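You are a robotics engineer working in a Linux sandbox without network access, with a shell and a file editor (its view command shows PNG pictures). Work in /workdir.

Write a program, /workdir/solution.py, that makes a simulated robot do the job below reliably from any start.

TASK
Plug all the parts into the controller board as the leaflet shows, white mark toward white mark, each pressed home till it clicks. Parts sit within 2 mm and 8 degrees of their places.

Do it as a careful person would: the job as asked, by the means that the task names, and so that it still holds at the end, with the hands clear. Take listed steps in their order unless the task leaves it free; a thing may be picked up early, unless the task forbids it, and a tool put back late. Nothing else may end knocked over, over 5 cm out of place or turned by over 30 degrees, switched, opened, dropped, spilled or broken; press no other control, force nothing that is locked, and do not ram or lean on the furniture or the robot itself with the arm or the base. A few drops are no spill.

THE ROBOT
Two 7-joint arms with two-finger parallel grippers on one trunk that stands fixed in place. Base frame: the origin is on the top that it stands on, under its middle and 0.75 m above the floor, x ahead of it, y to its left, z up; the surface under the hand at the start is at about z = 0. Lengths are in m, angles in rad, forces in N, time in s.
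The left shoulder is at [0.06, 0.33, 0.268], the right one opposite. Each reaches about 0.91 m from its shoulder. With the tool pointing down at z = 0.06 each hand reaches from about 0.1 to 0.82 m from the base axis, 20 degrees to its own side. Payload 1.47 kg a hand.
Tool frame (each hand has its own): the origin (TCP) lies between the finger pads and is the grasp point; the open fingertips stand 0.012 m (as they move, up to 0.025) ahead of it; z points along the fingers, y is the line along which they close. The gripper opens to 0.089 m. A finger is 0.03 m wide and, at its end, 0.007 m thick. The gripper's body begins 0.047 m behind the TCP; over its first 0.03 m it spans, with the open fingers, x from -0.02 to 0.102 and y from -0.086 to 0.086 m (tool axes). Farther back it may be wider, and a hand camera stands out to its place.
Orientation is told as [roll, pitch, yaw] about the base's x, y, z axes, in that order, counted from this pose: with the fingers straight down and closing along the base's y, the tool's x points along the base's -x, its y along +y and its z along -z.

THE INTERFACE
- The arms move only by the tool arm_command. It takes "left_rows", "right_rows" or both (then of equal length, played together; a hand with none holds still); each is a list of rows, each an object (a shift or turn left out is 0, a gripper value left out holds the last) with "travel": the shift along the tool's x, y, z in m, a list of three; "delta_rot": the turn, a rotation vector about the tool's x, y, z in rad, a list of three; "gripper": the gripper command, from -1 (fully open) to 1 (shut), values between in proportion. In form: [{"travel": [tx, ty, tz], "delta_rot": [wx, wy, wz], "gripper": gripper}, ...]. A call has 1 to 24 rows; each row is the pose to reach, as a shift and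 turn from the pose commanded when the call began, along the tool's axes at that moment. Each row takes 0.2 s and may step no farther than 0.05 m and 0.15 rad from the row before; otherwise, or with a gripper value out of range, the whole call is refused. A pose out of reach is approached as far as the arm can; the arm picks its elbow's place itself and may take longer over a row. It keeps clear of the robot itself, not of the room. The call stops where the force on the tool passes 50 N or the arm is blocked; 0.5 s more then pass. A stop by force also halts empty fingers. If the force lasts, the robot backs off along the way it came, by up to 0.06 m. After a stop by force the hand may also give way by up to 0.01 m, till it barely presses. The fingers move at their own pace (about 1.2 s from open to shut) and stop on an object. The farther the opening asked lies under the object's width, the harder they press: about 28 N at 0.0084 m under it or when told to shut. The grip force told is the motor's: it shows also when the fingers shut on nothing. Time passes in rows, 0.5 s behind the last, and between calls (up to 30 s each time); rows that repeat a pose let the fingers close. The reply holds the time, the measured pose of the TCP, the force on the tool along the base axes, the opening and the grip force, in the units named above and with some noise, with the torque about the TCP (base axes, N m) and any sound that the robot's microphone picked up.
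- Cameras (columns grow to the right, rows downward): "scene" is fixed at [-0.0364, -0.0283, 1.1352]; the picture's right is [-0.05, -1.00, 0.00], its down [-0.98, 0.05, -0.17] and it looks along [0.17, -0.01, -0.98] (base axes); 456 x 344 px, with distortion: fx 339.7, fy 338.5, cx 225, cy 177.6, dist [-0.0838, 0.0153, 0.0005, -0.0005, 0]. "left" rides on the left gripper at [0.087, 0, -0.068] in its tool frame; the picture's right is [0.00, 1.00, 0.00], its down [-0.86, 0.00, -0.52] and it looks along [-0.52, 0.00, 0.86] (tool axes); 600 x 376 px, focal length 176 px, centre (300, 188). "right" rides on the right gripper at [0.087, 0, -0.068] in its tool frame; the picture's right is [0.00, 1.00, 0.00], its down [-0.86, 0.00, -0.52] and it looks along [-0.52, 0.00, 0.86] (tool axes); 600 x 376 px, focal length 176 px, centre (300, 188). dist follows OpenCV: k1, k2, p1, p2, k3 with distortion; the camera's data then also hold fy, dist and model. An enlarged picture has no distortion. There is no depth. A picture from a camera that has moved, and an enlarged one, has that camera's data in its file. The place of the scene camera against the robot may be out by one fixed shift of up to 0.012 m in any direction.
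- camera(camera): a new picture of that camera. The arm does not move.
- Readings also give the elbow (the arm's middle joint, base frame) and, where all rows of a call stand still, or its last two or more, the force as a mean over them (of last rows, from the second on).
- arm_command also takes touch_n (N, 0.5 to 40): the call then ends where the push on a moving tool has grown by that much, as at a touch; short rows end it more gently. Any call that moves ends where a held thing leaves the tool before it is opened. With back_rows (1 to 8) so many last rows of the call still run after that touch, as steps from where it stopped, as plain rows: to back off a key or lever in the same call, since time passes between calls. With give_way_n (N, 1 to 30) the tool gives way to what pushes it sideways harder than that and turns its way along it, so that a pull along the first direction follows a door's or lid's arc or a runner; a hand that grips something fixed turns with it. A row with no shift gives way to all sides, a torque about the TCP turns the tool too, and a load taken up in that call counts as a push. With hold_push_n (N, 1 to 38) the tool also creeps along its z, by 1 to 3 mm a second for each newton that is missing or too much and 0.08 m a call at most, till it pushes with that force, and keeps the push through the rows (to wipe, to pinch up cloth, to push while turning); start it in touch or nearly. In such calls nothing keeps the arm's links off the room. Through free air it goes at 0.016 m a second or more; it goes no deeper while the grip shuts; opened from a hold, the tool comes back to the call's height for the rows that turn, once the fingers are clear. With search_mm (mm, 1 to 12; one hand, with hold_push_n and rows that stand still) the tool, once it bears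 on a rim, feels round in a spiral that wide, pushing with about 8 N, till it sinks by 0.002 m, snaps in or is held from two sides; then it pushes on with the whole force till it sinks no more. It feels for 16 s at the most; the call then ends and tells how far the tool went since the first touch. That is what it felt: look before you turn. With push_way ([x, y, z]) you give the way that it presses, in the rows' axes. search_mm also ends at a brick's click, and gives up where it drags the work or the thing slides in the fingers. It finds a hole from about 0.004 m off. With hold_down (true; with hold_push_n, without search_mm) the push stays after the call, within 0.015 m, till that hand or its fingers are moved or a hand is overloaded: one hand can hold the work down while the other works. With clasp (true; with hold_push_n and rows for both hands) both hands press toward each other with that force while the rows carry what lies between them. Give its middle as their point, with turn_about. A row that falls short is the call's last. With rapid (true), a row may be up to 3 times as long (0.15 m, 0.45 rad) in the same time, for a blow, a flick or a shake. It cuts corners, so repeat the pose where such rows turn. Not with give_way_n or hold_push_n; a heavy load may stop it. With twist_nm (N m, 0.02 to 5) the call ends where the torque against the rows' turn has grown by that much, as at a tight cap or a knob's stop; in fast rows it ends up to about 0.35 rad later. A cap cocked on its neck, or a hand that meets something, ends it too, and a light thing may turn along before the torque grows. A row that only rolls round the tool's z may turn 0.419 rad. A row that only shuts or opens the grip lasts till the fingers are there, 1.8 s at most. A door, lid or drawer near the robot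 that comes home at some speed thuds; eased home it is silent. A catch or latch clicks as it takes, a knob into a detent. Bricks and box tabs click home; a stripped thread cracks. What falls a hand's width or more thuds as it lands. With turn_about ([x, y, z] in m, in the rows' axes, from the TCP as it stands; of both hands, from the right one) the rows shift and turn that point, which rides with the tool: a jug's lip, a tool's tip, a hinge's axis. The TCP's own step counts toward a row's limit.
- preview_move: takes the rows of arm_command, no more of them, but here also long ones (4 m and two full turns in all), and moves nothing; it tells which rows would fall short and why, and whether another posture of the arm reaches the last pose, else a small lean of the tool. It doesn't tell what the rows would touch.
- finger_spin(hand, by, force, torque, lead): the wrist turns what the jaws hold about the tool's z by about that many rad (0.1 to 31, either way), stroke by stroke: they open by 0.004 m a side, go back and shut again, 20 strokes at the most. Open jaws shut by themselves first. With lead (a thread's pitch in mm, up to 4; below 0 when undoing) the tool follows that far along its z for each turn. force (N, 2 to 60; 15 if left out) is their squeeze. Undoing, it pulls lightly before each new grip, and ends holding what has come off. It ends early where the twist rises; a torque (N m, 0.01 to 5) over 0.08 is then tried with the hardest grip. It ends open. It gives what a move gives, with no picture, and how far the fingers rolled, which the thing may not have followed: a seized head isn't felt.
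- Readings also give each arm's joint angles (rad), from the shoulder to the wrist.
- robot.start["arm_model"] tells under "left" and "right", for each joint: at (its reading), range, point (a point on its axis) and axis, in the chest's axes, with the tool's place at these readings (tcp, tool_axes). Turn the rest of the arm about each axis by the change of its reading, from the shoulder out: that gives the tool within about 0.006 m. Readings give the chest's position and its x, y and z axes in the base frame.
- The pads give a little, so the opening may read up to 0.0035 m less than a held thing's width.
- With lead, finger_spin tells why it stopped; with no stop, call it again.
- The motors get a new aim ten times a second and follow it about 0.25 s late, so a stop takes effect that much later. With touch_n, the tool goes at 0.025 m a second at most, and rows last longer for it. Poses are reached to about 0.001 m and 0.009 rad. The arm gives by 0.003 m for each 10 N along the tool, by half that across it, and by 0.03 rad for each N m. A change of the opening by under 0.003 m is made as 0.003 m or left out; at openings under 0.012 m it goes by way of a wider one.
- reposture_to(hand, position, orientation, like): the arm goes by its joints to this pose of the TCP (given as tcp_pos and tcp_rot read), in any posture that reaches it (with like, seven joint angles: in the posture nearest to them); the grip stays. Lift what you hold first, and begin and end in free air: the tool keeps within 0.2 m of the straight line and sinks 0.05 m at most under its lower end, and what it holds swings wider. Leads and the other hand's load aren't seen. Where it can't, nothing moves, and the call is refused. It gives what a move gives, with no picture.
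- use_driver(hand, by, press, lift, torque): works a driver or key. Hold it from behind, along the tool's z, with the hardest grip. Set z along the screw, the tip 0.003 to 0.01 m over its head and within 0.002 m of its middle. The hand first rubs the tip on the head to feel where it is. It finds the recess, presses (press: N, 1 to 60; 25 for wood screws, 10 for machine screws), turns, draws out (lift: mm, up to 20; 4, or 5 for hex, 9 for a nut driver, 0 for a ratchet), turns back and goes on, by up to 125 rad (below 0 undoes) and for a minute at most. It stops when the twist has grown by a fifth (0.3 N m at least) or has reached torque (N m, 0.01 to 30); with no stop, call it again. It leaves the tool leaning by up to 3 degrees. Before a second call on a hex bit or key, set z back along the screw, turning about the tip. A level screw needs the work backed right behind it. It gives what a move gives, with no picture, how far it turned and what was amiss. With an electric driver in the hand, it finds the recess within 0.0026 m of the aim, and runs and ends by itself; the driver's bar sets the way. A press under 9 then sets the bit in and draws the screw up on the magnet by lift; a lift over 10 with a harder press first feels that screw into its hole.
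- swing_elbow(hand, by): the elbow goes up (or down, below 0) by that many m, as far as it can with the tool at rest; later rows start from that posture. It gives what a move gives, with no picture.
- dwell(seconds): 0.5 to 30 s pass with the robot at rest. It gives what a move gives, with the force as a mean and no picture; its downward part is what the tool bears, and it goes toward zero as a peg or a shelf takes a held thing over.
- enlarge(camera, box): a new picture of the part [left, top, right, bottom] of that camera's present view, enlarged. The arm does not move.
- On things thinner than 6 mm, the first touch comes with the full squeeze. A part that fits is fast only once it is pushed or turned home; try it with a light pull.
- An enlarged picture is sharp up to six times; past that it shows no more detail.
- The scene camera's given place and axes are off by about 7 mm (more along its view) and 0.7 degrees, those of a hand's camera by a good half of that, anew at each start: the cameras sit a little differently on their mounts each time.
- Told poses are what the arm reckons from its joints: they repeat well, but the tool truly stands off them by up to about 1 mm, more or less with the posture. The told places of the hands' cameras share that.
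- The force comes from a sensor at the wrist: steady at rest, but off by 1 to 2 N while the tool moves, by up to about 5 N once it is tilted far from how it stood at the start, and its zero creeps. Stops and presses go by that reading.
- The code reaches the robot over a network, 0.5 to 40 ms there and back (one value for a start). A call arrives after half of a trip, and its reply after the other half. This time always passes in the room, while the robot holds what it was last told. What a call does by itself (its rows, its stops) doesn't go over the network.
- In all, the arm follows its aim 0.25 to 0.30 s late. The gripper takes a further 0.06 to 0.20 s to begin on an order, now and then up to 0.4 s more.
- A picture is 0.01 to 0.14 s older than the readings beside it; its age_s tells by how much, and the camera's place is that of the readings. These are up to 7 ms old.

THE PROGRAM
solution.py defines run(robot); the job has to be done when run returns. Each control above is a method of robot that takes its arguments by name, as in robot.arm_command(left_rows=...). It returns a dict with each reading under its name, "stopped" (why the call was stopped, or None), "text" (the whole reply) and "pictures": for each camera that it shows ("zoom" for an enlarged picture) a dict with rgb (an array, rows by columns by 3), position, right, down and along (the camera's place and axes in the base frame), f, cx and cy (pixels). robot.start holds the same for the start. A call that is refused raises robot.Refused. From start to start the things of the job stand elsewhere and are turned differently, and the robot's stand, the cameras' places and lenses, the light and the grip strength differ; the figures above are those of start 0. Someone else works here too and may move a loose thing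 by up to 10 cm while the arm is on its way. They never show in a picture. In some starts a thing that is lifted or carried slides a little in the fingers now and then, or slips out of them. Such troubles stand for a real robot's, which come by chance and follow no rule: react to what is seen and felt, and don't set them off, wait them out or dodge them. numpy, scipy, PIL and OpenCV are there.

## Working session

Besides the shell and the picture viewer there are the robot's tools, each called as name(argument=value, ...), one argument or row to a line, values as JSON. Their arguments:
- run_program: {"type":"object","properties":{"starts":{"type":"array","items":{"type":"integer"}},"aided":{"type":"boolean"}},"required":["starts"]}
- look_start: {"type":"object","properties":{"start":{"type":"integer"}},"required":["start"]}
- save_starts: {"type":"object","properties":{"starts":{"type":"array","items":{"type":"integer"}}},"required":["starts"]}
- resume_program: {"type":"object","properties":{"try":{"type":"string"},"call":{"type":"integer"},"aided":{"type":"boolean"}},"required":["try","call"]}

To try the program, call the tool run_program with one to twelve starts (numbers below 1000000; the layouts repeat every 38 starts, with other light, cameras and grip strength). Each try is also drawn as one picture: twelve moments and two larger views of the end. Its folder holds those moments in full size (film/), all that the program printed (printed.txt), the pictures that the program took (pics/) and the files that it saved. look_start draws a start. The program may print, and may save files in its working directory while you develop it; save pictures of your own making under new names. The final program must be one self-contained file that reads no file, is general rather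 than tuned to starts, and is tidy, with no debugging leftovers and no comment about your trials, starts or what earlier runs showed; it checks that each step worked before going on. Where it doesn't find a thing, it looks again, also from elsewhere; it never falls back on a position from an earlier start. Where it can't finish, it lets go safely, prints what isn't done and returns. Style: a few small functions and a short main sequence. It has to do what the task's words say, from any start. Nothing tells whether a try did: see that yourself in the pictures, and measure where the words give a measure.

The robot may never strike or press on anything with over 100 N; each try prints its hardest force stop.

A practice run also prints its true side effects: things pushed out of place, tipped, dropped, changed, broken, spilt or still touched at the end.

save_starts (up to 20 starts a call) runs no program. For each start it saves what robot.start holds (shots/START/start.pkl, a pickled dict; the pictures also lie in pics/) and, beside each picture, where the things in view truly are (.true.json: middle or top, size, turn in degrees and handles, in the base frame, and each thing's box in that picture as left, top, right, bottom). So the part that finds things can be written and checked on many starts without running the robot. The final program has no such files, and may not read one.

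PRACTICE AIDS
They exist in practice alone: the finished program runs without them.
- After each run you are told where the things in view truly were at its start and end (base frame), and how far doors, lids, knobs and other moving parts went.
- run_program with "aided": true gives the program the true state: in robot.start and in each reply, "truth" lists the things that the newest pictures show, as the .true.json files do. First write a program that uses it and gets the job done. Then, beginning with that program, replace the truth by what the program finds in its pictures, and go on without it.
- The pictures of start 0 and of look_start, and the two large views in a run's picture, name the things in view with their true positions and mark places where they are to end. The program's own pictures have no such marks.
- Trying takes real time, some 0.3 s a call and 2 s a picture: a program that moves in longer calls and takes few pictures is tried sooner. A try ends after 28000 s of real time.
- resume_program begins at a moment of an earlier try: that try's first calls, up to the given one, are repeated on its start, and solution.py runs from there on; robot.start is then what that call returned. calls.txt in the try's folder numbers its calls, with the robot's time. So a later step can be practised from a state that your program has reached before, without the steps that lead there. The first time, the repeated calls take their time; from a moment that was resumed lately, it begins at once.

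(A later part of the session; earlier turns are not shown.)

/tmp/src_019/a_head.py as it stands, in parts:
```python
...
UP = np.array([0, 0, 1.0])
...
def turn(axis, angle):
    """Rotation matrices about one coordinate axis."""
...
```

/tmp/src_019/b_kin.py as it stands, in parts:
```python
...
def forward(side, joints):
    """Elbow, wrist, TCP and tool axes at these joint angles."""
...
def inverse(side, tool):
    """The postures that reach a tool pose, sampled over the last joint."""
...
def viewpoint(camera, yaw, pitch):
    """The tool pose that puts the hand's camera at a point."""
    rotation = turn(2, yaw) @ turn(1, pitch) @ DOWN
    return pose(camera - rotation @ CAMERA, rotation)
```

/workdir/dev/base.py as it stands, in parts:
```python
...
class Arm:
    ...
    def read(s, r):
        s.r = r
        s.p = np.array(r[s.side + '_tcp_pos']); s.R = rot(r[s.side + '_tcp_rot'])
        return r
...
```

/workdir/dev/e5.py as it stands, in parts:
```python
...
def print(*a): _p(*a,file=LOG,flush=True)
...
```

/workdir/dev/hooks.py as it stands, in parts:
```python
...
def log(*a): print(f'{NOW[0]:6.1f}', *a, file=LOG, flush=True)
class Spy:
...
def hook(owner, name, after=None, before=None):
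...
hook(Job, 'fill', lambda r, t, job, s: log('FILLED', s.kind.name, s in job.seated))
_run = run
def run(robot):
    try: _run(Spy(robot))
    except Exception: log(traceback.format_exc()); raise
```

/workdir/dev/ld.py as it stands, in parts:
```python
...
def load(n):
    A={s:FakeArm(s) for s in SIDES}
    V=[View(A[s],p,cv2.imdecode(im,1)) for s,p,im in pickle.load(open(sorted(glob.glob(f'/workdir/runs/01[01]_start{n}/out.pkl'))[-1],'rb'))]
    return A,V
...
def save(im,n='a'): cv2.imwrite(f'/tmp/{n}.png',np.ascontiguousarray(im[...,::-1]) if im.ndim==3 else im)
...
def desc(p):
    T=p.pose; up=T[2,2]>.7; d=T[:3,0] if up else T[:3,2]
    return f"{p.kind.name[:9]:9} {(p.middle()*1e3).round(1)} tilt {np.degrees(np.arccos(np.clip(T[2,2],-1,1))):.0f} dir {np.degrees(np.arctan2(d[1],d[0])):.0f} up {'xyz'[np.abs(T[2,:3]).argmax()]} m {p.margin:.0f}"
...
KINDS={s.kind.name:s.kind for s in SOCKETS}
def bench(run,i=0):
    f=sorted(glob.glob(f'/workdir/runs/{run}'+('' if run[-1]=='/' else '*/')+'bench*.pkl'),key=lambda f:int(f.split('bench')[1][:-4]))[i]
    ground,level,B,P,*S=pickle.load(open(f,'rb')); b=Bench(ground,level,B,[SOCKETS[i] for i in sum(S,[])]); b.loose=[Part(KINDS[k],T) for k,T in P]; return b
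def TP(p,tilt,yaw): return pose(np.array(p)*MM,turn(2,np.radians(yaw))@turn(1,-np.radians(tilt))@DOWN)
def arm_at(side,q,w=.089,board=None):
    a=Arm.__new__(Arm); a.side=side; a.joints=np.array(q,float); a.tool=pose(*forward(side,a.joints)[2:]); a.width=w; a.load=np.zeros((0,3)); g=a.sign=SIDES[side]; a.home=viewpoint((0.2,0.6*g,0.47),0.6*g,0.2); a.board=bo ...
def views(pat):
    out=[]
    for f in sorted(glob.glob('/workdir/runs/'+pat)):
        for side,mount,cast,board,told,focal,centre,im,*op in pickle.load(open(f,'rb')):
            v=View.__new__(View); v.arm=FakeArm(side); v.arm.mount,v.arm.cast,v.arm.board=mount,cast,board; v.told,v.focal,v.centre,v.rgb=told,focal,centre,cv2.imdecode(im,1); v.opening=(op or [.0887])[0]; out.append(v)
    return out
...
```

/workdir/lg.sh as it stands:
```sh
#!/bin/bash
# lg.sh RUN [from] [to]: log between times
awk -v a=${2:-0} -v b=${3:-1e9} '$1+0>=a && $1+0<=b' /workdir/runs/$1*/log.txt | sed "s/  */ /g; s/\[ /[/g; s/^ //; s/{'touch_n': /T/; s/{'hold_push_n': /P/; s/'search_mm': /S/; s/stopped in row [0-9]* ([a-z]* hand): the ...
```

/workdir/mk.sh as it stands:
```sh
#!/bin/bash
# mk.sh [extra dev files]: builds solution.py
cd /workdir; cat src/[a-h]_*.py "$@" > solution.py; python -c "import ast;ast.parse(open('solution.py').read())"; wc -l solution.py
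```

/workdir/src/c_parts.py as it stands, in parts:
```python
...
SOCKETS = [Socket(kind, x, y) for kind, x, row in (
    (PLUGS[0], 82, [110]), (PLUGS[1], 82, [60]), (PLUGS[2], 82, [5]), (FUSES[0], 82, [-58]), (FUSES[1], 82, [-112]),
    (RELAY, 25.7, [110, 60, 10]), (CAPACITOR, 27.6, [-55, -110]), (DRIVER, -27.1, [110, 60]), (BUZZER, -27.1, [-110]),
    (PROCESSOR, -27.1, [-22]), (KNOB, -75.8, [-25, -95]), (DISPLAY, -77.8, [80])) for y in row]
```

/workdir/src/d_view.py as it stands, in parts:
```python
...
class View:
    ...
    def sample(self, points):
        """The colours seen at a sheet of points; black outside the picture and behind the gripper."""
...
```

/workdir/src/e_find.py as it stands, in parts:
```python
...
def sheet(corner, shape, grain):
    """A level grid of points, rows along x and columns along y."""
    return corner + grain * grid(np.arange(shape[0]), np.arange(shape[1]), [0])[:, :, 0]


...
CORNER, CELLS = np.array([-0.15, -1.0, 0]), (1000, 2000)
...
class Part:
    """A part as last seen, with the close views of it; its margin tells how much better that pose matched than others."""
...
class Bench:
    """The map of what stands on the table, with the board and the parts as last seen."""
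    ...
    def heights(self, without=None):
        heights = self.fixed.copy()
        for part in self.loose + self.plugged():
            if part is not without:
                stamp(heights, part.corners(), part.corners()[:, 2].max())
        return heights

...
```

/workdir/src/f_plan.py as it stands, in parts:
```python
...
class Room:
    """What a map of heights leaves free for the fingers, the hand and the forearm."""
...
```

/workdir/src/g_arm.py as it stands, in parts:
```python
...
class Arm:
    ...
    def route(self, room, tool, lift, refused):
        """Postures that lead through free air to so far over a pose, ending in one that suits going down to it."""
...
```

```bash
cd /workdir && python - <<'E'
import re
s=open('dev/hooks.py').read()
s=s.replace("""_run = run
def run(robot):
    try: _run(Spy(robot))
""","""class Enough(BaseException): pass
def cap(job, socket):
    if NOW[0] > 3300: raise Enough
hook(Job, 'advance', None, cap)
_run = run
def run(robot):
    try: _run(Spy(robot))
    except Enough: log('CAPPED')
""")
open('dev/hooks.py','w').write(s)
E
./mk.sh dev/hooks.py
```

```text
1476 solution.py
```

run_program(
  starts=[2,11],
  aided=true,
)

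```text
start 2: the program ran to its end; ended at 1610 s after 884 calls; force stops 0; side effects: none; picture: runs/020_start2/film.png
truly, at the start (base frame, m): plug-in relay middle [0.394, 0.023, 0.016], turned -114.0 degrees; plug-in relay middle [0.309, 0.03, 0.016], turned 115.0 degrees; plug-in relay middle [0.373, -0.551, 0.016], turned 25.0 degrees; smoothing capacitor middle [0.376, -0.401, 0.016], turned 120.0 degrees; smoothing capacitor middle [0.282, -0.479, 0.016], turned -9.0 degrees; two-way terminal plug middle [0.454, 0.216, 0.013], turned 155.0 degrees; three-way terminal plug middle [0.052, 0.106, 0.008], turned -20.0 degrees; four-way terminal plug middle [0.478, -0.618, 0.008], turned -41.0 degrees; yellow plug-in fuse middle [0.33, -0.395, 0.021], turned -90.0 degrees; red plug-in fuse middle [0.217, -0.562, 0.01], turned -119.0 degrees; motor driver module middle [0.25, 0.133, 0.013], turned 1.0 degrees; motor driver module middle [0.248, 0.217, 0.013], turned 136.0 degrees; processor module middle [0.236, -0.429, 0.013], turned -173.0 degrees; plug-in buzzer middle [0.352, -0.495, 0.015], turned -2.0 degrees; display module middle [0.221, 0.071, 0.014], turned -92.0 degrees; orange pointer knob middle [0.156, -0.469, 0.009], turned 89.0 degrees
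truly, at the end (base frame, m): plug-in relay middle [0.352, -0.171, 0.038], turned -90.0 degrees; plug-in relay middle [0.352, -0.121, 0.038], turned -90.0 degrees; plug-in relay middle [0.352, -0.071, 0.038], turned -90.0 degrees; smoothing capacitor middle [0.354, -0.291, 0.038], turned -95.0 degrees; smoothing capacitor middle [0.354, -0.236, 0.038], turned -87.0 degrees; two-way terminal plug middle [0.408, -0.071, 0.033], turned -90.0 degrees; three-way terminal plug middle [0.408, -0.121, 0.033], turned -90.0 degrees; four-way terminal plug middle [0.408, -0.176, 0.033], turned -90.0 degrees; yellow plug-in fuse middle [0.408, -0.239, 0.036], turned -90.0 degrees; red plug-in fuse middle [0.408, -0.293, 0.036], turned 89.0 degrees; motor driver module middle [0.299, -0.071, 0.032], turned -90.0 degrees; motor driver module middle [0.299, -0.121, 0.032], turned -90.0 degrees; processor module middle [0.299, -0.203, 0.029], turned -90.0 degrees; plug-in buzzer middle [0.299, -0.291, 0.03], turned -10.0 degrees; display module middle [0.248, -0.102, 0.03], turned -90.0 degrees; orange pointer knob middle [0.25, -0.276, 0.035], turned -92.0 degrees

start 11: the program ran to its end; ended at 3310 s after 2587 calls; force stops 2, the hardest at 68 N; side effects: none; picture: runs/020_start11/film.png
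truly, at the start (base frame, m): plug-in relay middle [0.322, 0.208, 0.016], turned 159.0 degrees; plug-in relay middle [0.282, 0.254, 0.016], turned -23.0 degrees; plug-in relay middle [0.439, -0.281, 0.011], turned -95.0 degrees; smoothing capacitor middle [0.334, -0.185, 0.016], turned -49.0 degrees; smoothing capacitor middle [0.214, -0.282, 0.016], turned -26.0 degrees; two-way terminal plug middle [0.405, 0.323, 0.013], turned -11.0 degrees; three-way terminal plug middle [0.293, 0.339, 0.013], turned -127.0 degrees; four-way terminal plug middle [0.378, -0.344, 0.013], turned -85.0 degrees; yellow plug-in fuse middle [0.435, -0.013, 0.009], turned 79.0 degrees; red plug-in fuse middle [0.124, -0.233, 0.009], turned -35.0 degrees; motor driver module middle [0.259, 0.422, 0.013], turned -20.0 degrees; motor driver module middle [0.218, 0.353, 0.013], turned -129.0 degrees; processor module middle [0.105, 0.059, 0.008], turned -78.0 degrees; plug-in buzzer middle [0.35, -0.258, 0.015], turned -141.0 degrees; display module middle [0.035, 0.138, 0.009], turned 124.0 degrees; orange pointer knob middle [0.169, -0.292, 0.014], turned -107.0 degrees
truly, at the end (base frame, m): plug-in relay middle [0.369, 0.102, 0.038], turned -80.0 degrees; plug-in relay middle [0.565, 0.443, 0.011], turned 117.0 degrees; plug-in relay middle [0.544, -0.286, 0.011], turned -87.0 degrees; smoothing capacitor middle [0.407, -0.114, 0.038], turned -83.0 degrees; smoothing capacitor middle [0.398, -0.06, 0.038], turned -77.0 degrees; two-way terminal plug middle [0.424, 0.111, 0.033], turned -80.0 degrees; three-way terminal plug middle [0.433, 0.062, 0.033], turned -80.0 degrees; four-way terminal plug middle [0.442, 0.008, 0.033], turned -80.0 degrees; yellow plug-in fuse middle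 [0.452, -0.054, 0.037], turned 100.0 degrees; red plug-in fuse middle [0.461, -0.108, 0.037], turned 100.0 degrees; motor driver module middle [0.349, 0.047, 0.029], turned -82.0 degrees; motor driver module middle [0.317, 0.093, 0.032], turned -80.0 degrees; processor module middle [0.105, 0.059, 0.008], turned -78.0 degrees; plug-in buzzer middle [0.353, -0.124, 0.03], turned 50.0 degrees; display module middle [0.035, 0.138, 0.009], turned 124.0 degrees; orange pointer knob middle [0.285, -0.325, 0.014], turned -101.0 degrees
stopped (right hand): the force on the tool passed its limit at 68 N (the readings are from after the stop); the commanded pose is now the measured one
a part has slipped out of the fingers
a part has slipped out of the fingers
the relay did not go in
no relay is in sight and in reach
no relay is in sight and in reach
no relay is in sight and in reach
no relay is in sight and in reach
no relay is in sight and in reach
no relay is in sight and in reach
no relay is in sight and in reach
no relay is in sight and in reach
no relay is in sight and in reach
no relay is in sight and in reach
no relay is in sight and in reach
no relay is in sight and in reach
no relay is in sight and in reach
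a part has slipped out of the fingers
a part has slipped out of the fingers
a part has slipped out of the fingers
the motor driver was not gripped
the motor driver was not gripped
the motor driver is not where it was
a part has slipped out of the fingers
no motor driver is in sight and in reach
the motor driver is not where it was
no motor driver is in sight and in reach
```

```bash
cd /workdir; grep -E "SEEK|FILLED|!! (adv|sur)|INSERT|PRESS" runs/020_start2/log.txt | cut -c1-130; echo; grep -E "SEEK|FILLED|!! (adv|sur)|INSERT|PRESS" runs/020_start11/log.txt | cut -c1-130
```

```text
  65.0 SEEK 39s 17 board [ 330.2 -180.    17. ]
 186.7 INSERT True click [ 0.  -0.3 -0.3]
 189.8 FILLED 2-way plug True
 198.6 !! advance Barred ([ 52.1 103.4  30.1] tilt 15 yaw -110)
 198.6 !! advance Barred ([ 52.1 103.4  30.1] tilt 15 yaw -110)
 301.0 INSERT True click [-0.3  0.  -0.7]
 303.2 FILLED 3-way plug True
 373.7 INSERT True click [-0.5 -0.4 -0.5]
 376.9 FILLED 4-way plug True
 412.8 INSERT True click [-0.9  0.8 -0.5]
 415.1 FILLED yellow fuse True
 583.3 INSERT True silent [-0.  -0.6  2.2]
 586.1 PRESS top 76.35759999999999
 601.9 FILLED red fuse True
 673.4 INSERT True silent [-2.8 -1.2  1.3]
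 676.5 PRESS top 78.8576
 697.3 FILLED relay True
 772.6 INSERT True silent [-1.  -0.1  1.7]
 774.8 PRESS top 78.8576
 790.1 FILLED relay True
 883.9 INSERT True silent [-0.8  0.6  1.5]
 886.9 PRESS top 78.8576
 903.4 FILLED relay True
 998.6 INSERT True silent [-1.4  0.   1.6]
1000.9 PRESS top 80.3576
1014.9 FILLED capacitor True
1081.6 INSERT True silent [-1.  -0.1  1.4]
1084.1 PRESS top 80.3576
1096.9 FILLED capacitor True
1230.7 INSERT True click [ 0.3 -0.1 -0.8]
1232.8 FILLED motor driver True
1321.3 INSERT True silent [ 0.3 -0.5  1.3]
1324.0 PRESS top 67.95760000000001
1339.5 FILLED motor driver True
1384.3 INSERT True silent [-1.5 -0.5  1.5]
1387.0 PRESS top 64.3576
1402.0 FILLED buzzer True
1441.0 INSERT True silent [-0.2 -1.2  0.3]
1443.5 PRESS top 59.857600000000005
1459.5 FILLED processor True
1500.3 INSERT True click [-1.  -0.3 -0.4]
1503.0 FILLED knob True
1557.5 INSERT True click [-0.7 -0.2 -0.6]
1560.0 FILLED knob True
1598.5 INSERT True silent [-1.3 -0.9  0.1]
1601.2 FILLED display True

  48.8 SEEK 42s 17 board [279.7  19.7  17. ]
 161.0 INSERT True click [ 0.2  0.9 -0.6]
 163.3 FILLED 2-way plug True
 270.7 INSERT True click [ 0.2 -0.4 -0.3]
 272.8 FILLED 3-way plug True
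 357.3 INSERT True click [-0.7 -0.8 -0.3]
 359.6 FILLED 4-way plug True
 475.8 INSERT True click [-0.5  0.1  1. ]
 478.7 FILLED yellow fuse True
 495.1 !! advance Lost stopped (right hand): the force on the tool passed its limit at 68 N (the readings are from after the stop)
 495.1 !! advance Lost stopped (right hand): the force on the tool passed its limit at 68 N (the readings are from after the stop)
 529.7 SEEK 27s 12 board [364.2  -8.3  17. ]
 599.8 !! advance Barred ([ 122.6 -157.9   27.4] tilt -60 yaw 176)
 599.8 !! advance Barred ([ 122.6 -157.9   27.4] tilt -60 yaw 176)
 614.6 !! advance Barred ([ 136.1 -159.5   31.1] tilt 27 yaw -2)
 614.6 !! advance Barred ([ 136.1 -159.5   31.1] tilt 27 yaw -2)
 676.3 INSERT True click [0.5 0.  1.3]
 678.7 FILLED red fuse True
 739.5 !! advance Lost a part has slipped out of the fingers
 739.5 !! advance Lost a part has slipped out of the fingers
 773.9 SEEK 20s 9 board [363.9  -7.8  17. ]
 831.7 !! advance Barred ([130.  190.   29.2] tilt 0 yaw 105)
 831.7 !! advance Barred ([130.  190.   29.2] tilt 0 yaw 105)
 856.3 !! advance Lost a part has slipped out of the fingers
 856.3 !! advance Lost a part has slipped out of the fingers
 903.1 SEEK 23s 10 board [364.1  -7.7  17. ]
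1068.8 INSERT False silent [-2.5 -1.7  5.4]
1079.7 !! advance Trouble the relay did not go in
1079.7 !! advance Trouble the relay did not go in
1139.9 INSERT True silent [-0.1 -0.4  1.6]
1142.0 PRESS top 78.8576
1157.7 FILLED relay True
1157.7 !! advance Lost no relay is in sight and in reach
1157.7 !! advance Lost no relay is in sight and in reach
1194.1 SEEK 23s 9 board [362.8  -9.9  17. ]
1194.1 !! advance Lost no relay is in sight and in reach
1194.1 !! advance Lost no relay is in sight and in reach
1251.2 SEEK 21s 8 board [362.8  -9.8  17. ]
1251.2 !! advance Lost no relay is in sight and in reach
1251.2 !! advance Lost no relay is in sight and in reach
1313.7 SEEK 20s 9 board [363.   -9.7  17. ]
1313.7 !! advance Lost no relay is in sight and in reach
1313.7 !! advance Lost no relay is in sight and in reach
1363.9 SEEK 19s 9 board [362.6  -9.9  17. ]
1363.9 !! advance Lost no relay is in sight and in reach
1363.9 !! advance Lost no relay is in sight and in reach
1417.0 SEEK 22s 8 board [362.6  -9.8  17. ]
1417.0 !! advance Lost no relay is in sight and in reach
1417.0 !! advance Lost no relay is in sight and in reach
1480.1 SEEK 23s 9 board [362.8  -9.9  17. ]
1480.1 !! advance Lost no relay is in sight and in reach
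1480.1 !! advance Lost no relay is in sight and in reach
1480.1 FILLED relay False
1535.5 SEEK 26s 9 board [362.8  -9.7  17. ]
1535.5 !! advance Lost no relay is in sight and in reach
1535.5 !! advance Lost no relay is in sight and in reach
1597.8 SEEK 20s 8 board [362.6  -9.6  17. ]
1597.8 !! advance Lost no relay is in sight and in reach
1597.8 !! advance Lost no relay is in sight and in reach
1660.7 SEEK 23s 9 board [362.7  -9.7  17. ]
1660.7 !! advance Lost no relay is in sight and in reach
1660.7 !! advance Lost no relay is in sight and in reach
1715.2 SEEK 24s 9 board [362.8  -9.9  17. ]
1715.2 !! advance Lost no relay is in sight and in reach
1715.2 !! advance Lost no relay is in sight and in reach
1773.8 SEEK 21s 8 board [362.5  -9.4  17. ]
1773.8 !! advance Lost no relay is in sight and in reach
1773.8 !! advance Lost no relay is in sight and in reach
1838.7 SEEK 22s 9 board [362.8  -9.8  17. ]
1838.7 !! advance Lost no relay is in sight and in reach
1838.7 !! advance Lost no relay is in sight and in reach
1838.7 FILLED relay False
1893.8 SEEK 23s 9 board [362.5  -9.8  17. ]
1966.1 !! advance Lost a part has slipped out of the fingers
1966.1 !! advance Lost a part has slipped out of the fingers
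2010.2 SEEK 21s 8 board [362.5  -9.5  17. ]
2069.7 INSERT True silent [-0.9 -1.2  1.6]
2072.0 PRESS top 80.3576
2085.5 FILLED capacitor True
2193.6 INSERT True silent [0.9 0.2 1.8]
2196.3 PRESS top 80.3576
2209.5 FILLED capacitor True
2244.9 !! advance Lost a part has slipped out of the fingers
2244.9 !! advance Lost a part has slipped out of the fingers
2280.6 SEEK 16s 7 board [362.3 -10.1  17. ]
2323.8 !! advance Lost a part has slipped out of the fingers
2323.8 !! advance Lost a part has slipped out of the fingers
2358.3 SEEK 17s 7 board [362.5 -10.2  17. ]
2483.7 INSERT True silent [-0.5 -0.6  2.2]
2485.8 PRESS top 67.95760000000001
2498.8 FILLED motor driver True
2558.2 !! advance Lost the motor driver was not gripped
2558.2 !! advance Lost the motor driver was not gripped
2595.1 SEEK 15s 5 board [361.7 -10.5  17. ]
2655.2 !! advance Lost the motor driver was not gripped
2655.2 !! advance Lost the motor driver was not gripped
2694.2 SEEK 17s 6 board [362.  -10.5  17. ]
2773.4 !! advance Lost the motor driver is not where it was
2773.4 !! advance Lost the motor driver is not where it was
2797.3 SEEK 17s 6 board [361.9 -10.6  17. ]
3010.5 !! advance Lost a part has slipped out of the fingers
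3010.5 !! advance Lost a part has slipped out of the fingers
3042.8 SEEK 14s 4 board [361.7 -10.6  17. ]
3042.8 !! advance Lost no motor driver is in sight and in reach
3042.8 !! advance Lost no motor driver is in sight and in reach
3098.9 SEEK 18s 6 board [361.7 -10.7  17. ]
3139.3 !! advance Lost the motor driver is not where it was
3139.3 !! advance Lost the motor driver is not where it was
3175.2 SEEK 18s 5 board [361.8 -10.6  17. ]
3175.2 !! advance Lost no motor driver is in sight and in reach
3175.2 !! advance Lost no motor driver is in sight and in reach
3175.2 FILLED motor driver False
3230.6 SEEK 16s 4 board [362.  -10.2  17. ]
3290.5 INSERT True silent [-1.7 -0.2  2.2]
3292.9 PRESS top 64.3576
3309.6 FILLED buzzer True
```

View /workdir/runs/020_start11/film.png

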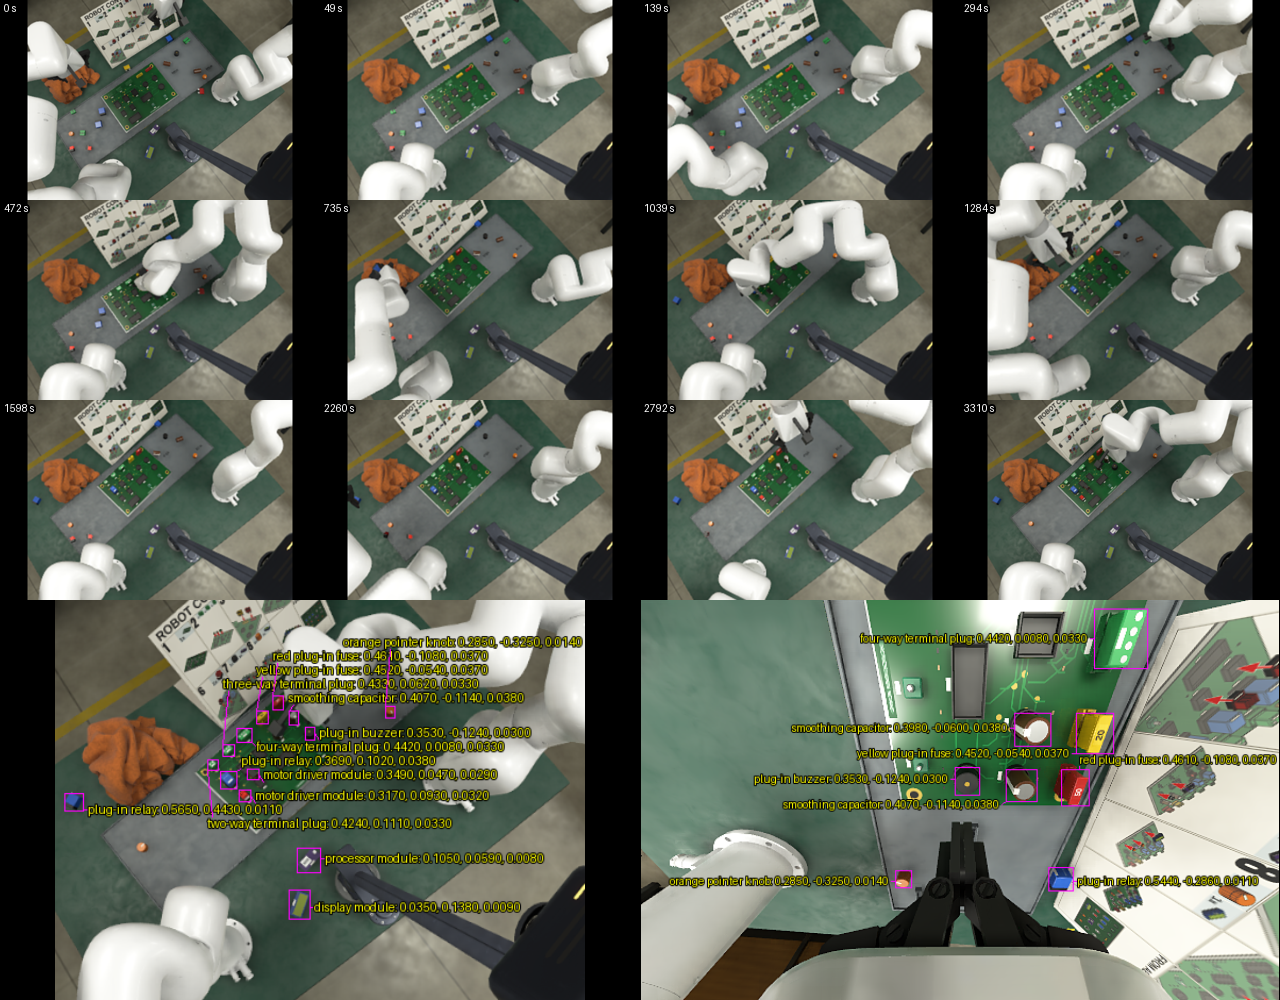

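```bash
cd /workdir && W=230 ./lg.sh 020_start11 470 530; echo ......; W=230 ./lg.sh 020_start11 679 745
```

```text
472.2 #295 r [338.1 -38.2 51. ] F [-1.9 -2.9 14.6] w 28.9 P14} 
473.2 #296 r [338.1 -38.2 47.8] F [-0.3 -0.9 2. ] w 28.9 P27} stopped in row 3 (right hand): the force on the tool passed its limit at 50 N (the readings are from after the stop) heard: snap | stops so far: 1, the hardest at 50 N 
475.8 #297 r [338. -38.3 47.8] F [-0.5 -1.7 3.7] w 28.9 P3} stops so far: 1, the hardest at 50 N
475.8 INSERT True click [-0.5 0.1 1. ]
476.8 #298 r [337.8 -38.4 46.2] F [0. -0.9 0.6] w 38.8 stops so far: 1, the hardest at 50 N
478.7 #299 r [338.2 -37.8 127.6] F [0. -1. 0.5] w 38.8 stops so far: 1, the hardest at 50 N
478.7 FILLED yellow fuse True
478.7 PLAN 3.7s red fuse right c 11.0 w 12.9 ([144.1 -224.4 35.1] tilt -45 yaw 25) -> spot ([313.3 -314.8 34.7] tilt -54 yaw -34)
485.4 #300 rep r [380.8 -194. 375.2] F [0. -0.9 1. ] w 38.8 [0.4 -0.2 -0. 1.8 -0. 1.8 -1.9] stops so far: 1, the hardest at 50 N
487.2 #301 rep r [217. -230.7 118.1] F [0. -1.1 1.2] w 38.8 [-0.3 0.7 0.9 2.2 -0.3 1.9 -1.9] stops so far: 1, the hardest at 50 N
487.2 REFUSED  [-1.1 1.5 1.9 2.6 -0.5 2. -1.8] [144.1 -224.4 175.1]
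487.2 REFUSED  [-1.1 1.2 1.7 2.7 -0.6 1.7 -2.1] [144.1 -224.4 115.1]
489.6 #304 rep r [144.2 -224.1 114.7] F [0. -0.8 0.9] w 38.8 [-1.2 0.9 1.8 2.7 -0.4 1.6 -2.3] stops so far: 1, the hardest at 50 N
491.2 #305 r [144.4 -224. 115.2] F [-0.1 -0.7 0.7] w 88.7 stops so far: 1, the hardest at 50 N
492.2 INSPECT v18 0.4s True red fuse [122.7 -233.3 4.3] tilt 87 dir -124 up x m 362 q [2.7] TRUE red plug-in err [-0.3 -0.3 -4.7] yaw -35.0 tilt 104
495.1 #308 rep r [80.6 -67.6 30. ] F [0.9 -0.5 3.4] w 89.1 [-0.3 0.5 1.1 2.7 0.6 0.8 -2.3]* stopped (right hand): the force on the tool passed its limit at 68 N (the readings are from after the stop) stops so far: 2, the hardest a
495.1 !! advance Lost stopped (right hand): the force on the tool passed its limit at 68 N (the readings are from after the stop)
495.1 !! advance Lost stopped (right hand): the force on the tool passed its limit at 68 N (the readings are from after the stop)
499.1 #309 rep r [405.1 -377.1 375.5] F [-0.2 -0.7 0.6] w 88.7 [-0.1 -0.2 -0. 1.8 0. 1.8 0.2] stops so far: 2, the hardest at 68 N
502.7 #310 rep r [259.9 -640.3 385.9] F [0.2 -0.8 0.5] w 88.7 [-1.1 -0.2 0.1 1.8 -0.1 1.8 2.8] stops so far: 2, the hardest at 68 N
509.8 #311 rep l [310.5 119.3 356.7] F [0.3 0.6 -0.6] w 88.7 [0.5 -0.3 0.1 1.9 0.2 1.8 -2.6] stops so far: 2, the hardest at 68 N
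513.3 #326 rep l [310.2 292.9 357.1] F [0.5 0.9 -0.4] w 88.7 [0.8 -0.6 -0.5 2.1 -0.1 1.9 -2.7] stops so far: 2, the hardest at 68 N
517.7 #341 rep l [259.8 639.5 386.4] F [-0.1 0.4 0.1] w 88.7 [1.1 -1.2 -0.9 1.6 -0.9 2.3 -2.6] stops so far: 2, the hardest at 68 N
524.6 #342 rep r [310. -106.8 357.6] F [0.4 -0.9 0.2] w 88.7 [0.3 -0.3 0.3 1.9 0.2 1.8 -2.6] stops so far: 2, the hardest at 68 N
528.5 #357 rep r [310.3 -308.4 357.3] F [-0.1 -0.4 0.7] w 88.7 [0.9 -0.6 -0.6 2.1 -0.2 1.9 -2.7] stops so far: 2, the hardest at 68 N
529.7 SEEK 27s 12 board [364.2 -8.3 17. ]
529.7 PLAN 4.9s red fuse left c 17.8 w 27.5 ([126.8 -227. 31.5] tilt 33 yaw -125) -> spot ([153.1 -160.2 32.3] tilt 30 yaw 175)
......
686.8 #429 rep l [377.3 191.1 112. ] F [0. 0. 0.3] w 38.8 [0.1 -0.2 0.3 2.6 0.1 0.7 -1.5] stops so far: 2, the hardest at 68 N
688.4 #430 l [377.5 190.9 112. ] F [-0.1 0. 0.6] w 88.4 stops so far: 2, the hardest at 68 N
689.4 INSPECT v23 0.5s True relay [377.7 189.9 16. ] tilt 90 dir -16 up y m 85 q [1.7] TRUE plug-in rela err [-1.3 -0.1 -0. ] yaw 164.0 tilt 90
689.4 PLAN 5.8s relay left c 11.1 w 33.5 ([377.7 189.9 31.6] tilt -0 yaw 74) -> spot ([390. 290. 31.6] tilt -0 yaw -76)
689.4 TAKE relay
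697.3 #434 l [377.7 189.6 111. ] F [0.1 0. 0.3] w 43.9 stops so far: 2, the hardest at 68 N
701.1 #435 l [376.7 190.6 31.5] F [0.3 0.1 0.3] w 43.9 T7} stops so far: 2, the hardest at 68 N
702.6 #436 l [377. 190.4 31.8] F [-0.1 -0.2 0.5] w 34.0 stops so far: 2, the hardest at 68 N
703.8 #437 l [377. 189.8 111.7] F [0. 0. 0.] w 34.0 stops so far: 2, the hardest at 68 N
708.9 #438 rep l [390.2 289.9 111.5] F [0.1 0.2 -0.2] w 34.0 [0.1 -0.3 0. 2.7 0. 0.7 1.9] stops so far: 2, the hardest at 68 N
712.7 #440 l [390. 289.4 31.6] F [-0.7 0.1 2.4] w 34.0 T5} stops so far: 2, the hardest at 68 N
713.9 #441 l [390. 289.4 31.2] F [0.3 0.1 0.2] w 43.9 stops so far: 2, the hardest at 68 N
715.0 #442 l [389.3 289.4 111. ] F [-0.1 0.1 0.4] w 43.9 stops so far: 2, the hardest at 68 N
715.0 PLAN 1.2s relay left c 12.4 w 28.0 ([321.3 235.6 36.1] tilt 30 yaw -15) -> spot ([505.2 479.4 29.2] tilt -60 yaw 75)
720.8 #443 rep l [321. 234.8 116.4] F [-0.6 -0.5 1.6] w 43.9 [-0. -0.5 0.2 2.8 -2.7 -0.3 -0.5] stops so far: 2, the hardest at 68 N
722.1 #444 l [321.4 235.7 116.4] F [-0.4 -0.7 1.6] w 88.4 stops so far: 2, the hardest at 68 N
723.2 INSPECT v24 0.5s True relay [332.5 232.9 16. ] tilt 90 dir 164 up y m 369 q [1.9] TRUE plug-in rela err [-2.5 0.9 -0. ] yaw -16.0 tilt 90
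723.2 PLAN 1.2s relay left c 12.4 w 28.0 ([320.5 236.3 36.1] tilt 30 yaw -16) -> spot ([505.5 479.3 29.2] tilt -60 yaw 74)
723.2 TAKE relay
726.4 #448 l [319.8 235.9 115.3] F [-0.4 -0.7 1.6] w 38.1 stops so far: 2, the hardest at 68 N
730.3 #449 l [321.2 236.1 37. ] F [-0.4 -0.5 1.7] w 38.1 T7} stops so far: 2, the hardest at 68 N
731.7 #450 l [321. 236.1 36.9] F [-0.5 -0.4 1.7] w 27.9 stops so far: 2, the hardest at 68 N
732.9 #451 l [320.5 236.3 116.2] F [-0.2 -0.3 1.3] w 27.9 stops so far: 2, the hardest at 68 N
732.9 REFUSED  [0. -0.4 0.1 2.4 -1.6 0.5 -0.6] [567.8 319.9 351.8]
734.8 #453 rep l [491.7 235.7 241.1] F [-0.6 -0.8 1.3] w 27.9 [0. -0.4 0.1 2.6 -2.1 0.1 -0.6] stops so far: 2, the hardest at 68 N
736.3 #454 rep l [568.3 320.5 352.1] F [0.8 -0.8 1. ] w 27.9 [0. -0.4 0.1 2.4 -1.6 0.5 -0.6] stops so far: 2, the hardest at 68 N
738.0 #455 rep l [548.8 507.3 293.5] F [1.3 3. -1.5] w 0.0 [-0.2 -0. 0.1 2.1 -0.8 1. -1.4] stopped (left hand): the held thing left the tool heard: thud | stops so far: 2, the hardest at 68 N | stopped (left hand): the held thing 
738.0 PUTBACK
738.8 #456 l [549.7 506.5 294.6] F [1.8 -0.4 -0.3] w 0.0 stops so far: 2, the hardest at 68 N
739.5 #457 l [549.7 506.4 294.7] F [1.6 -0.5 -0.2] w 0.0 stops so far: 2, the hardest at 68 N
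739.5 !! advance Lost a part has slipped out of the fingers
739.5 !! advance Lost a part has slipped out of the fingers
743.0 #458 rep l [410.8 93. 357.4] F [0.4 0.7 -0.2] w 0.0 [0.1 0.1 0.4 1.6 0.1 1.8 -2.6] stops so far: 2, the hardest at 68 N
```

```bash
cd /workdir && ls runs/020_start11 | grep -v '^v[0-9]' | tr '\n' ' '; grep -E "^ *(30[0-9])\b" runs/020_start11/calls.txt | cut -c1-600; head -5 runs/020_start11/calls.txt | cut -c1-300; grep -E "#30[4-8] " runs/020_start11/log.txt
```

```text
bench1194.pkl bench1251.pkl bench1313.pkl bench1363.pkl bench1417.pkl bench1480.pkl bench1535.pkl bench1597.pkl bench1660.pkl bench1715.pkl bench1773.pkl bench1838.pkl bench1893.pkl bench2010.pkl bench2280.pkl bench2358.pkl bench2595.pkl bench2694.pkl bench2797.pkl bench3042.pkl bench3098.pkl bench3175.pkl bench3230.pkl bench48.pkl bench529.pkl bench773.pkl bench903.pkl calls.txt film film.png log.txt pics printed.txt solution.py survey1194.pkl survey1251.pkl survey1313.pkl survey1363.pkl survey1417.pkl survey1480.pkl survey1535.pkl survey1597.pkl survey1660.pkl survey1715.pkl survey1773.pkl survey1838.pkl survey1893.pkl survey2010.pkl survey2280.pkl survey2358.pkl survey2595.pkl survey2694.pkl survey2797.pkl survey3042.pkl survey3098.pkl survey3175.pkl survey3230.pkl survey48.pkl survey529.pkl survey773.pkl survey903.pkl 300 489.6 s reposture_to
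301 491.2 s arm_command
302 492.2 s dwell
303 492.2 s enlarge
304 495.1 s reposture_to
305 499.1 s reposture_to
306 502.7 s reposture_to
307 509.8 s reposture_to
308 511.0 s dwell
309 511.0 s camera
1 2.1 s reposture_to
2 3.7 s reposture_to
3 4.9 s dwell
4 4.9 s camera
5 5.0 s enlarge
 489.6   #304 rep r [ 144.2 -224.1  114.7] F [ 0.  -0.8  0.9] w 38.8  [-1.2  0.9  1.8  2.7 -0.4  1.6 -2.3]  stops so far: 1, the hardest at 50 N
 491.2   #305 arm r [ 144.4 -224.   115.2] F [-0.1 -0.7  0.7] w 88.7    stops so far: 1, the hardest at 50 N
 495.1   #308 rep r [ 80.6 -67.6  30. ] F [ 0.9 -0.5  3.4] w 89.1  [-0.3  0.5  1.1  2.7  0.6  0.8 -2.3]* stopped (right hand): the force on the tool passed its limit at 68 N (the readings are from after the stop); the commanded pose is now the measured one stops so far: 2, the hardest at 68 N | stopped (right hand): the force on the tool passed its limit at 68 N (the readings are from after the stop); the commanded pose is now the measured one
```

```bash
cd /workdir && cat > /tmp/t.py <<'E'
exec(open('dev/ld.py').read())
b=bench('020_start11/',0); room=Room(b.heights())
q=np.array([-1.2,0.9,1.8,2.7,-0.4,1.6,-2.3])
a=arm_at('right',q); print(a.tool[:3,3]*1e3)
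a.tool=TP([144.4,-224,115.2],-45,25)
J=inverse('right',a.tool); a.joints=J[np.abs(J-q).max(1).argmin()]; print(a.joints)
mid=np.array([.1227,-.2333,.0043])
y0=np.arctan2(-a.tool[0,1],a.tool[1,1])
for s in [1,.5,-.5,.25,-.25]:
    yaw=y0+np.pi*s
    T=viewpoint(mid+turn(2,yaw)@(-.13,0,.18),yaw,0)
    print('target',T[:3,3]*1e3,np.degrees(yaw))
    try:
        prev=a.joints
        for j in a.route(room,T,0,[]):
            print('  ',j,forward('right',j)[2]*1e3); print((forward('right',np.linspace(prev,j,9))[2]*1e3).round().T); prev=j
    except Barred: print('barred')
E
timeout 300 python /tmp/t.py
```

```text
[ 139.   -227.7   120.96]
[-1.22  0.92  1.8   2.71 -0.43  1.57 -2.3 ]
target [ 161.67 -215.13  116.3 ] 205.0
   [ 0.2   0.21  0.63  2.75  1.18  0.38 -2.25] [222.33 -74.27 -19.38]
[[ 144.  101.   71.   59.   63.   83.  120.  169.  222.]
 [-224. -185. -149. -117.  -91.  -75.  -67.  -67.  -74.]
 [ 115.  113.  106.   89.   62.   30.    0.  -18.  -19.]]
   [ 1.63 -0.49 -0.55  2.79  2.79 -0.81 -2.2 ] [ 161.67 -215.13  116.3 ]
[[ 222.  272.  311.  333.  335.  317.  281.  228.  162.]
 [ -74.  -86. -102. -122. -145. -168. -188. -203. -215.]
 [ -19.   -4.   24.   56.   83.  100.  107.  110.  116.]]
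target [ 140.87 -272.27  116.3 ] 115.0
barred
target [ 104.53 -194.33  116.3 ] -65.0
   [-1.24  1.08  2.18  2.47 -0.15  1.96 -2.1 ] [ 144.4 -224.   265.2]
[[ 144.  147.  149.  150.  150.  150.  149.  147.  144.]
 [-224. -221. -218. -216. -215. -216. -217. -220. -224.]
 [ 115.  132.  150.  168.  187.  206.  226.  246.  265.]]
   [-0.42  0.25  1.38  2.65 -1.44  0.56 -0.18] [291.69 -27.74  41.73]
[[ 144.  172.  201.  230.  258.  281.  296.  299.  292.]
 [-224. -191. -165. -143. -121.  -98.  -73.  -49.  -28.]
 [ 265.  212.  162.  120.   87.   65.   51.   44.   42.]]
   [ 0.39 -0.57  0.58  2.84 -2.74 -0.84  1.75] [ 104.53 -194.33  116.3 ]
[[ 292.  274.  248.  218.  187.  158.  135.  117.  105.]
 [ -28.  -13.   -8.  -15.  -33.  -62. -101. -146. -194.]
 [  42.   42.   45.   49.   55.   64.   77.   95.  116.]]
target [ 107.99 -273.71  116.3 ] 70.0
barred
target [  82.29 -218.59  116.3 ] -19.999999999999996
   [-0.41  0.02  1.14  2.77 -1.59  0.2  -0.7 ] [295.3  -81.03  28.64]
[[ 144.  175.  208.  241.  271.  293.  305.  306.  295.]
 [-224. -215. -205. -193. -176. -154. -129. -103.  -81.]
 [ 115.   73.   40.   18.    5.    2.    7.   16.   29.]]
   [ 0.4  -0.88  0.47  2.82 -2.75 -1.17  0.9 ] [  82.29 -218.59  176.3 ]
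[[ 295.  274.  246.  214.  181.  150.  123.  100.   82.]
 [ -81.  -65.  -59.  -63.  -78. -103. -136. -175. -219.]
 [  29.   43.   59.   75.   92.  110.  130.  152.  176.]]
   [ 1.03 -0.58  0.21  2.9  -2.99 -0.82  1.45] [  82.29 -218.59  116.3 ]
[[  82.   83.   84.   85.   85.   85.   84.   83.   82.]
 [-219. -220. -220. -220. -220. -220. -219. -219. -219.]
 [ 176.  170.  164.  157.  149.  142.  133.  125.  116.]]
```

```bash
cd /workdir && python - <<'E'
import glob,re
for f in sorted(glob.glob('runs/0[12]*/log.txt')):
    L=open(f).read().split('\n'); n=sum('TAKE' in l for l in L); s=[]
    for i,l in enumerate(L):
        if 'left the tool' in l and '#' in l:
            j=max(k for k in range(i) if 'TAKE' in L[k]); 
            seq=[re.sub(r'\s+',' ',re.sub(r' F \[.*?\]','',x))[:48].split('#')[1].split(' ',1)[1] for x in L[j:i+1] if '#' in x]
            s.append(L[j].strip()+' | '+L[j-1].split(' c ')[-1][:0]+' ; '.join(re.sub(r' (\[-?\d\.|stop|\{).*','',x) for x in seq[2:][-5:])+(' THUD' if 'thud' in l else '')+f' n={len(seq)-3}')
    if n: print(f,n,len(s)); [print('   ',x) for x in s]
E
```

```text
runs/012_start1/log.txt 1 0
runs/014_start1/log.txt 1 0
runs/015_start1/log.txt 37 2
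    208.2 TAKE 3-way plug | arm r [287.2 289.8 38.8] w 24.1  ; arm r [287.2 289.4 119.4] w 24.1  ; rep r [382.9 170.6 131.7] w 0.0 [ 0. n=2
    1296.0 TAKE motor driver | arm r [286.3 288.9 44.2] w 15.9  ; arm r [286.9 289.1 124.2] w 15.9  ; rep r [304.9 119.9 136.7] w 15.9 [ 0 ; arm r [305.2 119.6 113.9] w 0.0 n=3
runs/018_start0/log.txt 14 2
    87.5 TAKE 2-way plug | arm l [487.1 407.9 35.6] w 23.6  ; arm l [486.4 407.7 115.2] w 23.6  ; rep l [409.2 392.5 364.6] w 0.0 THUD n=2
    386.5 TAKE 4-way plug | arm l [ 299.4 -269.1 36. ] w 31.7  ; arm l [ 299.5 -268.7 116.4] w 31.7  ; rep l [407.6 28.1 132.2] w 0.0 [ 0.7 n=2
runs/018_start14/log.txt 67 4
    393.4 TAKE 4-way plug | arm r [ 526.5 -385.7 30.3] w 31.3  ; arm r [ 527.3 -385.3 109.4] w 0.0 st n=1
    1604.0 TAKE relay | arm r [ 406.3 -272.6 33.9] w 28.1  ; arm r [ 404.7 -272.4 113.8] w 28.1  ; rep r [ 431.7 -152.7 127.5] w 0.0 [  n=2
    2467.9 TAKE relay | arm r [130.7 100.3 28.5] w 28.1  ; arm r [130.4 99.9 109.2] w 28.1  ; rep r [344.5 45.5 129.3] w 0.0 [ 0. n=2
    3888.1 TAKE buzzer | arm l [ 291.2 -132.7 51.5] w 24.8 ; arm l [ 291.4 -132.7 51.5] w 24.8 ; arm l [ 291.4 -132.7 51.5] w 24.8 ; arm l [ 291.4 -132.7 51.5] w 24.8 s ; arm l [ 291.1 -132.2 117.4] w 0.0 s n=11
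runs/018_start16/log.txt 38 0
runs/018_start2/log.txt 62 0
runs/018_start21/log.txt 81 0
runs/018_start3/log.txt 77 3
    532.7 TAKE 4-way plug | rep r [412.2 119. 135.4] w 15.2 [ 0. ; arm r [412.3 118.1 135.4] w 15.2  ; rep r [ 507.5 -293.1 217.2] w 15.2 [ ; rep r [ 534.9 -294.3 114.8] w 15.2 [ ; arm r [ 535.4 -294.5 64.9] w 0.0 n=7
    1393.9 TAKE relay | arm r [ 394.7 -283.5 37.4] w 29.2  ; arm r [ 394.7 -284.4 118.2] w 0.0 s n=1
    4406.8 TAKE relay | arm l [399.7 428.4 34.5] w 21.6 sto ; arm l [399.6 429.9 114.2] w 21.6 st ; rep l [391.4 285.7 125.3] w 0.0 [ 0 THUD n=2
runs/018_start5/log.txt 96 0
runs/018_start7/log.txt 47 4
    132.3 TAKE 2-way plug | arm r [412. -74.3 52. ] w 14.8 ; arm r [411.9 -74.3 51.9] w 14.8 ; arm r [411.9 -74.2 51.9] w 14.8  ; arm r [412.3 -75.2 119.5] w 14.8  ; rep r [123. 86.8 109.8] w 0.0 [ 1.1  n=11
    132.3 TAKE 2-way plug | arm r [411.9 -74.3 51.9] w 14.8 ; arm r [411.9 -74.2 51.9] w 14.8  ; arm r [412.3 -75.2 119.5] w 14.8  ; rep r [123. 86.8 109.8] w 0.0 [ 1.1  ; arm r [123.1 86.7 109.7] w 0.0 n=12
    291.2 TAKE 3-way plug | arm l [343.8 292.8 28.6] w 24.0  ; arm l [345.1 292.8 109.9] w 24.0  ; rep l [377. 107.8 116. ] w 24.0 [ 0. ; arm l [377. 107.4 82.8] w 0.0 n=3
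    747.9 TAKE yellow fuse | arm l [321.5 41. 32.5] w 28.7  ; arm l [321.6 41.5 113.3] w 28.7  ; rep l [400.5 -40. 282.9] w 28.7 [ 2. ; rep l [397. -69.2 277. ] w 0.0 [ 2.  THUD n=3
runs/019_start2/log.txt 7 0
runs/019_start3/log.txt 6 0
runs/020_start11/log.txt 34 6
    723.2 TAKE relay | arm l [321. 236.1 36.9] w 27.9 ; arm l [320.5 236.3 116.2] w 27.9 sto ; rep l [491.7 235.7 241.1] w 27.9 [ 0 ; rep l [568.3 320.5 352.1] w 27.9 [ 0 ; rep l [548.8 507.3 293.5] w 0.0 THUD n=4
    840.6 TAKE relay | arm r [131.9 180.9 32.4] w 21.8 ; arm r [132.1 181.4 113.1] w 21.8 sto ; rep r [341.4 114.6 127.6] w 0.0 [ 1. n=2
    1955.8 TAKE capacitor | arm r [ 389.2 -300.2 33.9] w 22.1 s ; arm r [ 388.4 -300.3 114.2] w 0.0 s n=1
    2231.3 TAKE motor driver | arm l [312.5 389.2 39.2] w 16.0 sto ; arm l [312.1 390. 120.9] w 14.3 sto ; rep l [312.2 390. 120.4] w 0.0 [ 0. n=2
    2307.8 TAKE motor driver | arm r [244.4 302.6 33.1] w 16.0 sto ; arm r [244.3 302.3 113.3] w 16.0 st ; rep r [377.5 196.5 250.2] w 16.0 [  ; rep r [360.2 179.4 194.7] w 0.0 [ 0 THUD n=3
    2991.8 TAKE motor driver | arm l [418.3 490.3 28.9] w 16.7 sto ; arm l [418.8 489.8 110.2] w 16.7 st ; rep l [400.5 258.7 375.5] w 16.7 [  ; rep l [324.6 43.4 129.1] w 16.7 [ 0 ; arm l [324.9 44.8 87.2] w 0.0 n=4
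runs/020_start2/log.txt 30 0
```

```bash
cd /workdir && cat > dev/t_map.py <<'E'
exec(open('dev/ld.py').read())
run,t=sys.argv[1:3]
V=views(f'{run}/survey{t}.pkl'); ground,level,B,P,S=pickle.load(open(f'runs/{run}/bench{t}.pkl','rb'))
b=Bench(ground,level,B,[SOCKETS[i] for i in S]); b.loose=[Part(KINDS[k],T) for k,T in P]
ims=[v.sample(sheet(CORNER+.01*UP,(450,800),.002)+(0.05,.2,0))[::-1,::-1] for v in V]
h=b.heights()[50:950:2,200:1800:2][::-1,::-1]; H=cv2.applyColorMap(np.uint8(np.sqrt(h/.34).clip(0,1)*255),cv2.COLORMAP_JET); H[~b.level[50:950:2,200:1800:2][::-1,::-1]]//=2
save(np.vstack([np.hstack([ims[1],ims[3]]),np.hstack([ims[0],H])]))
for p in b.loose: print(desc(p))
E
timeout 300 python dev/t_map.py 020_start11 1194
```

```text
display   [ 34.4 137.4   8.8] tilt 0 dir -146 up z m 0
processor [104.3  59.3   7.2] tilt 0 dir 12 up z m 0
capacitor [ 403.2 -318.1   15.9] tilt 90 dir -102 up x m 0
capacitor [592.9 438.7  10.9] tilt 90 dir 7 up x m 0
knob      [ 284.8 -324.1   14. ] tilt 0 dir -5 up z m 0
motor dri [293.  396.   11.9] tilt 92 dir -15 up y m 0
motor dri [259.1 321.3  13.4] tilt 94 dir -122 up y m 0
knob      [356.8 365.5  14. ] tilt 0 dir 105 up z m 0
buzzer    [ 460.8 -270.7   14.5] tilt 0 dir 99 up z m 0
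```

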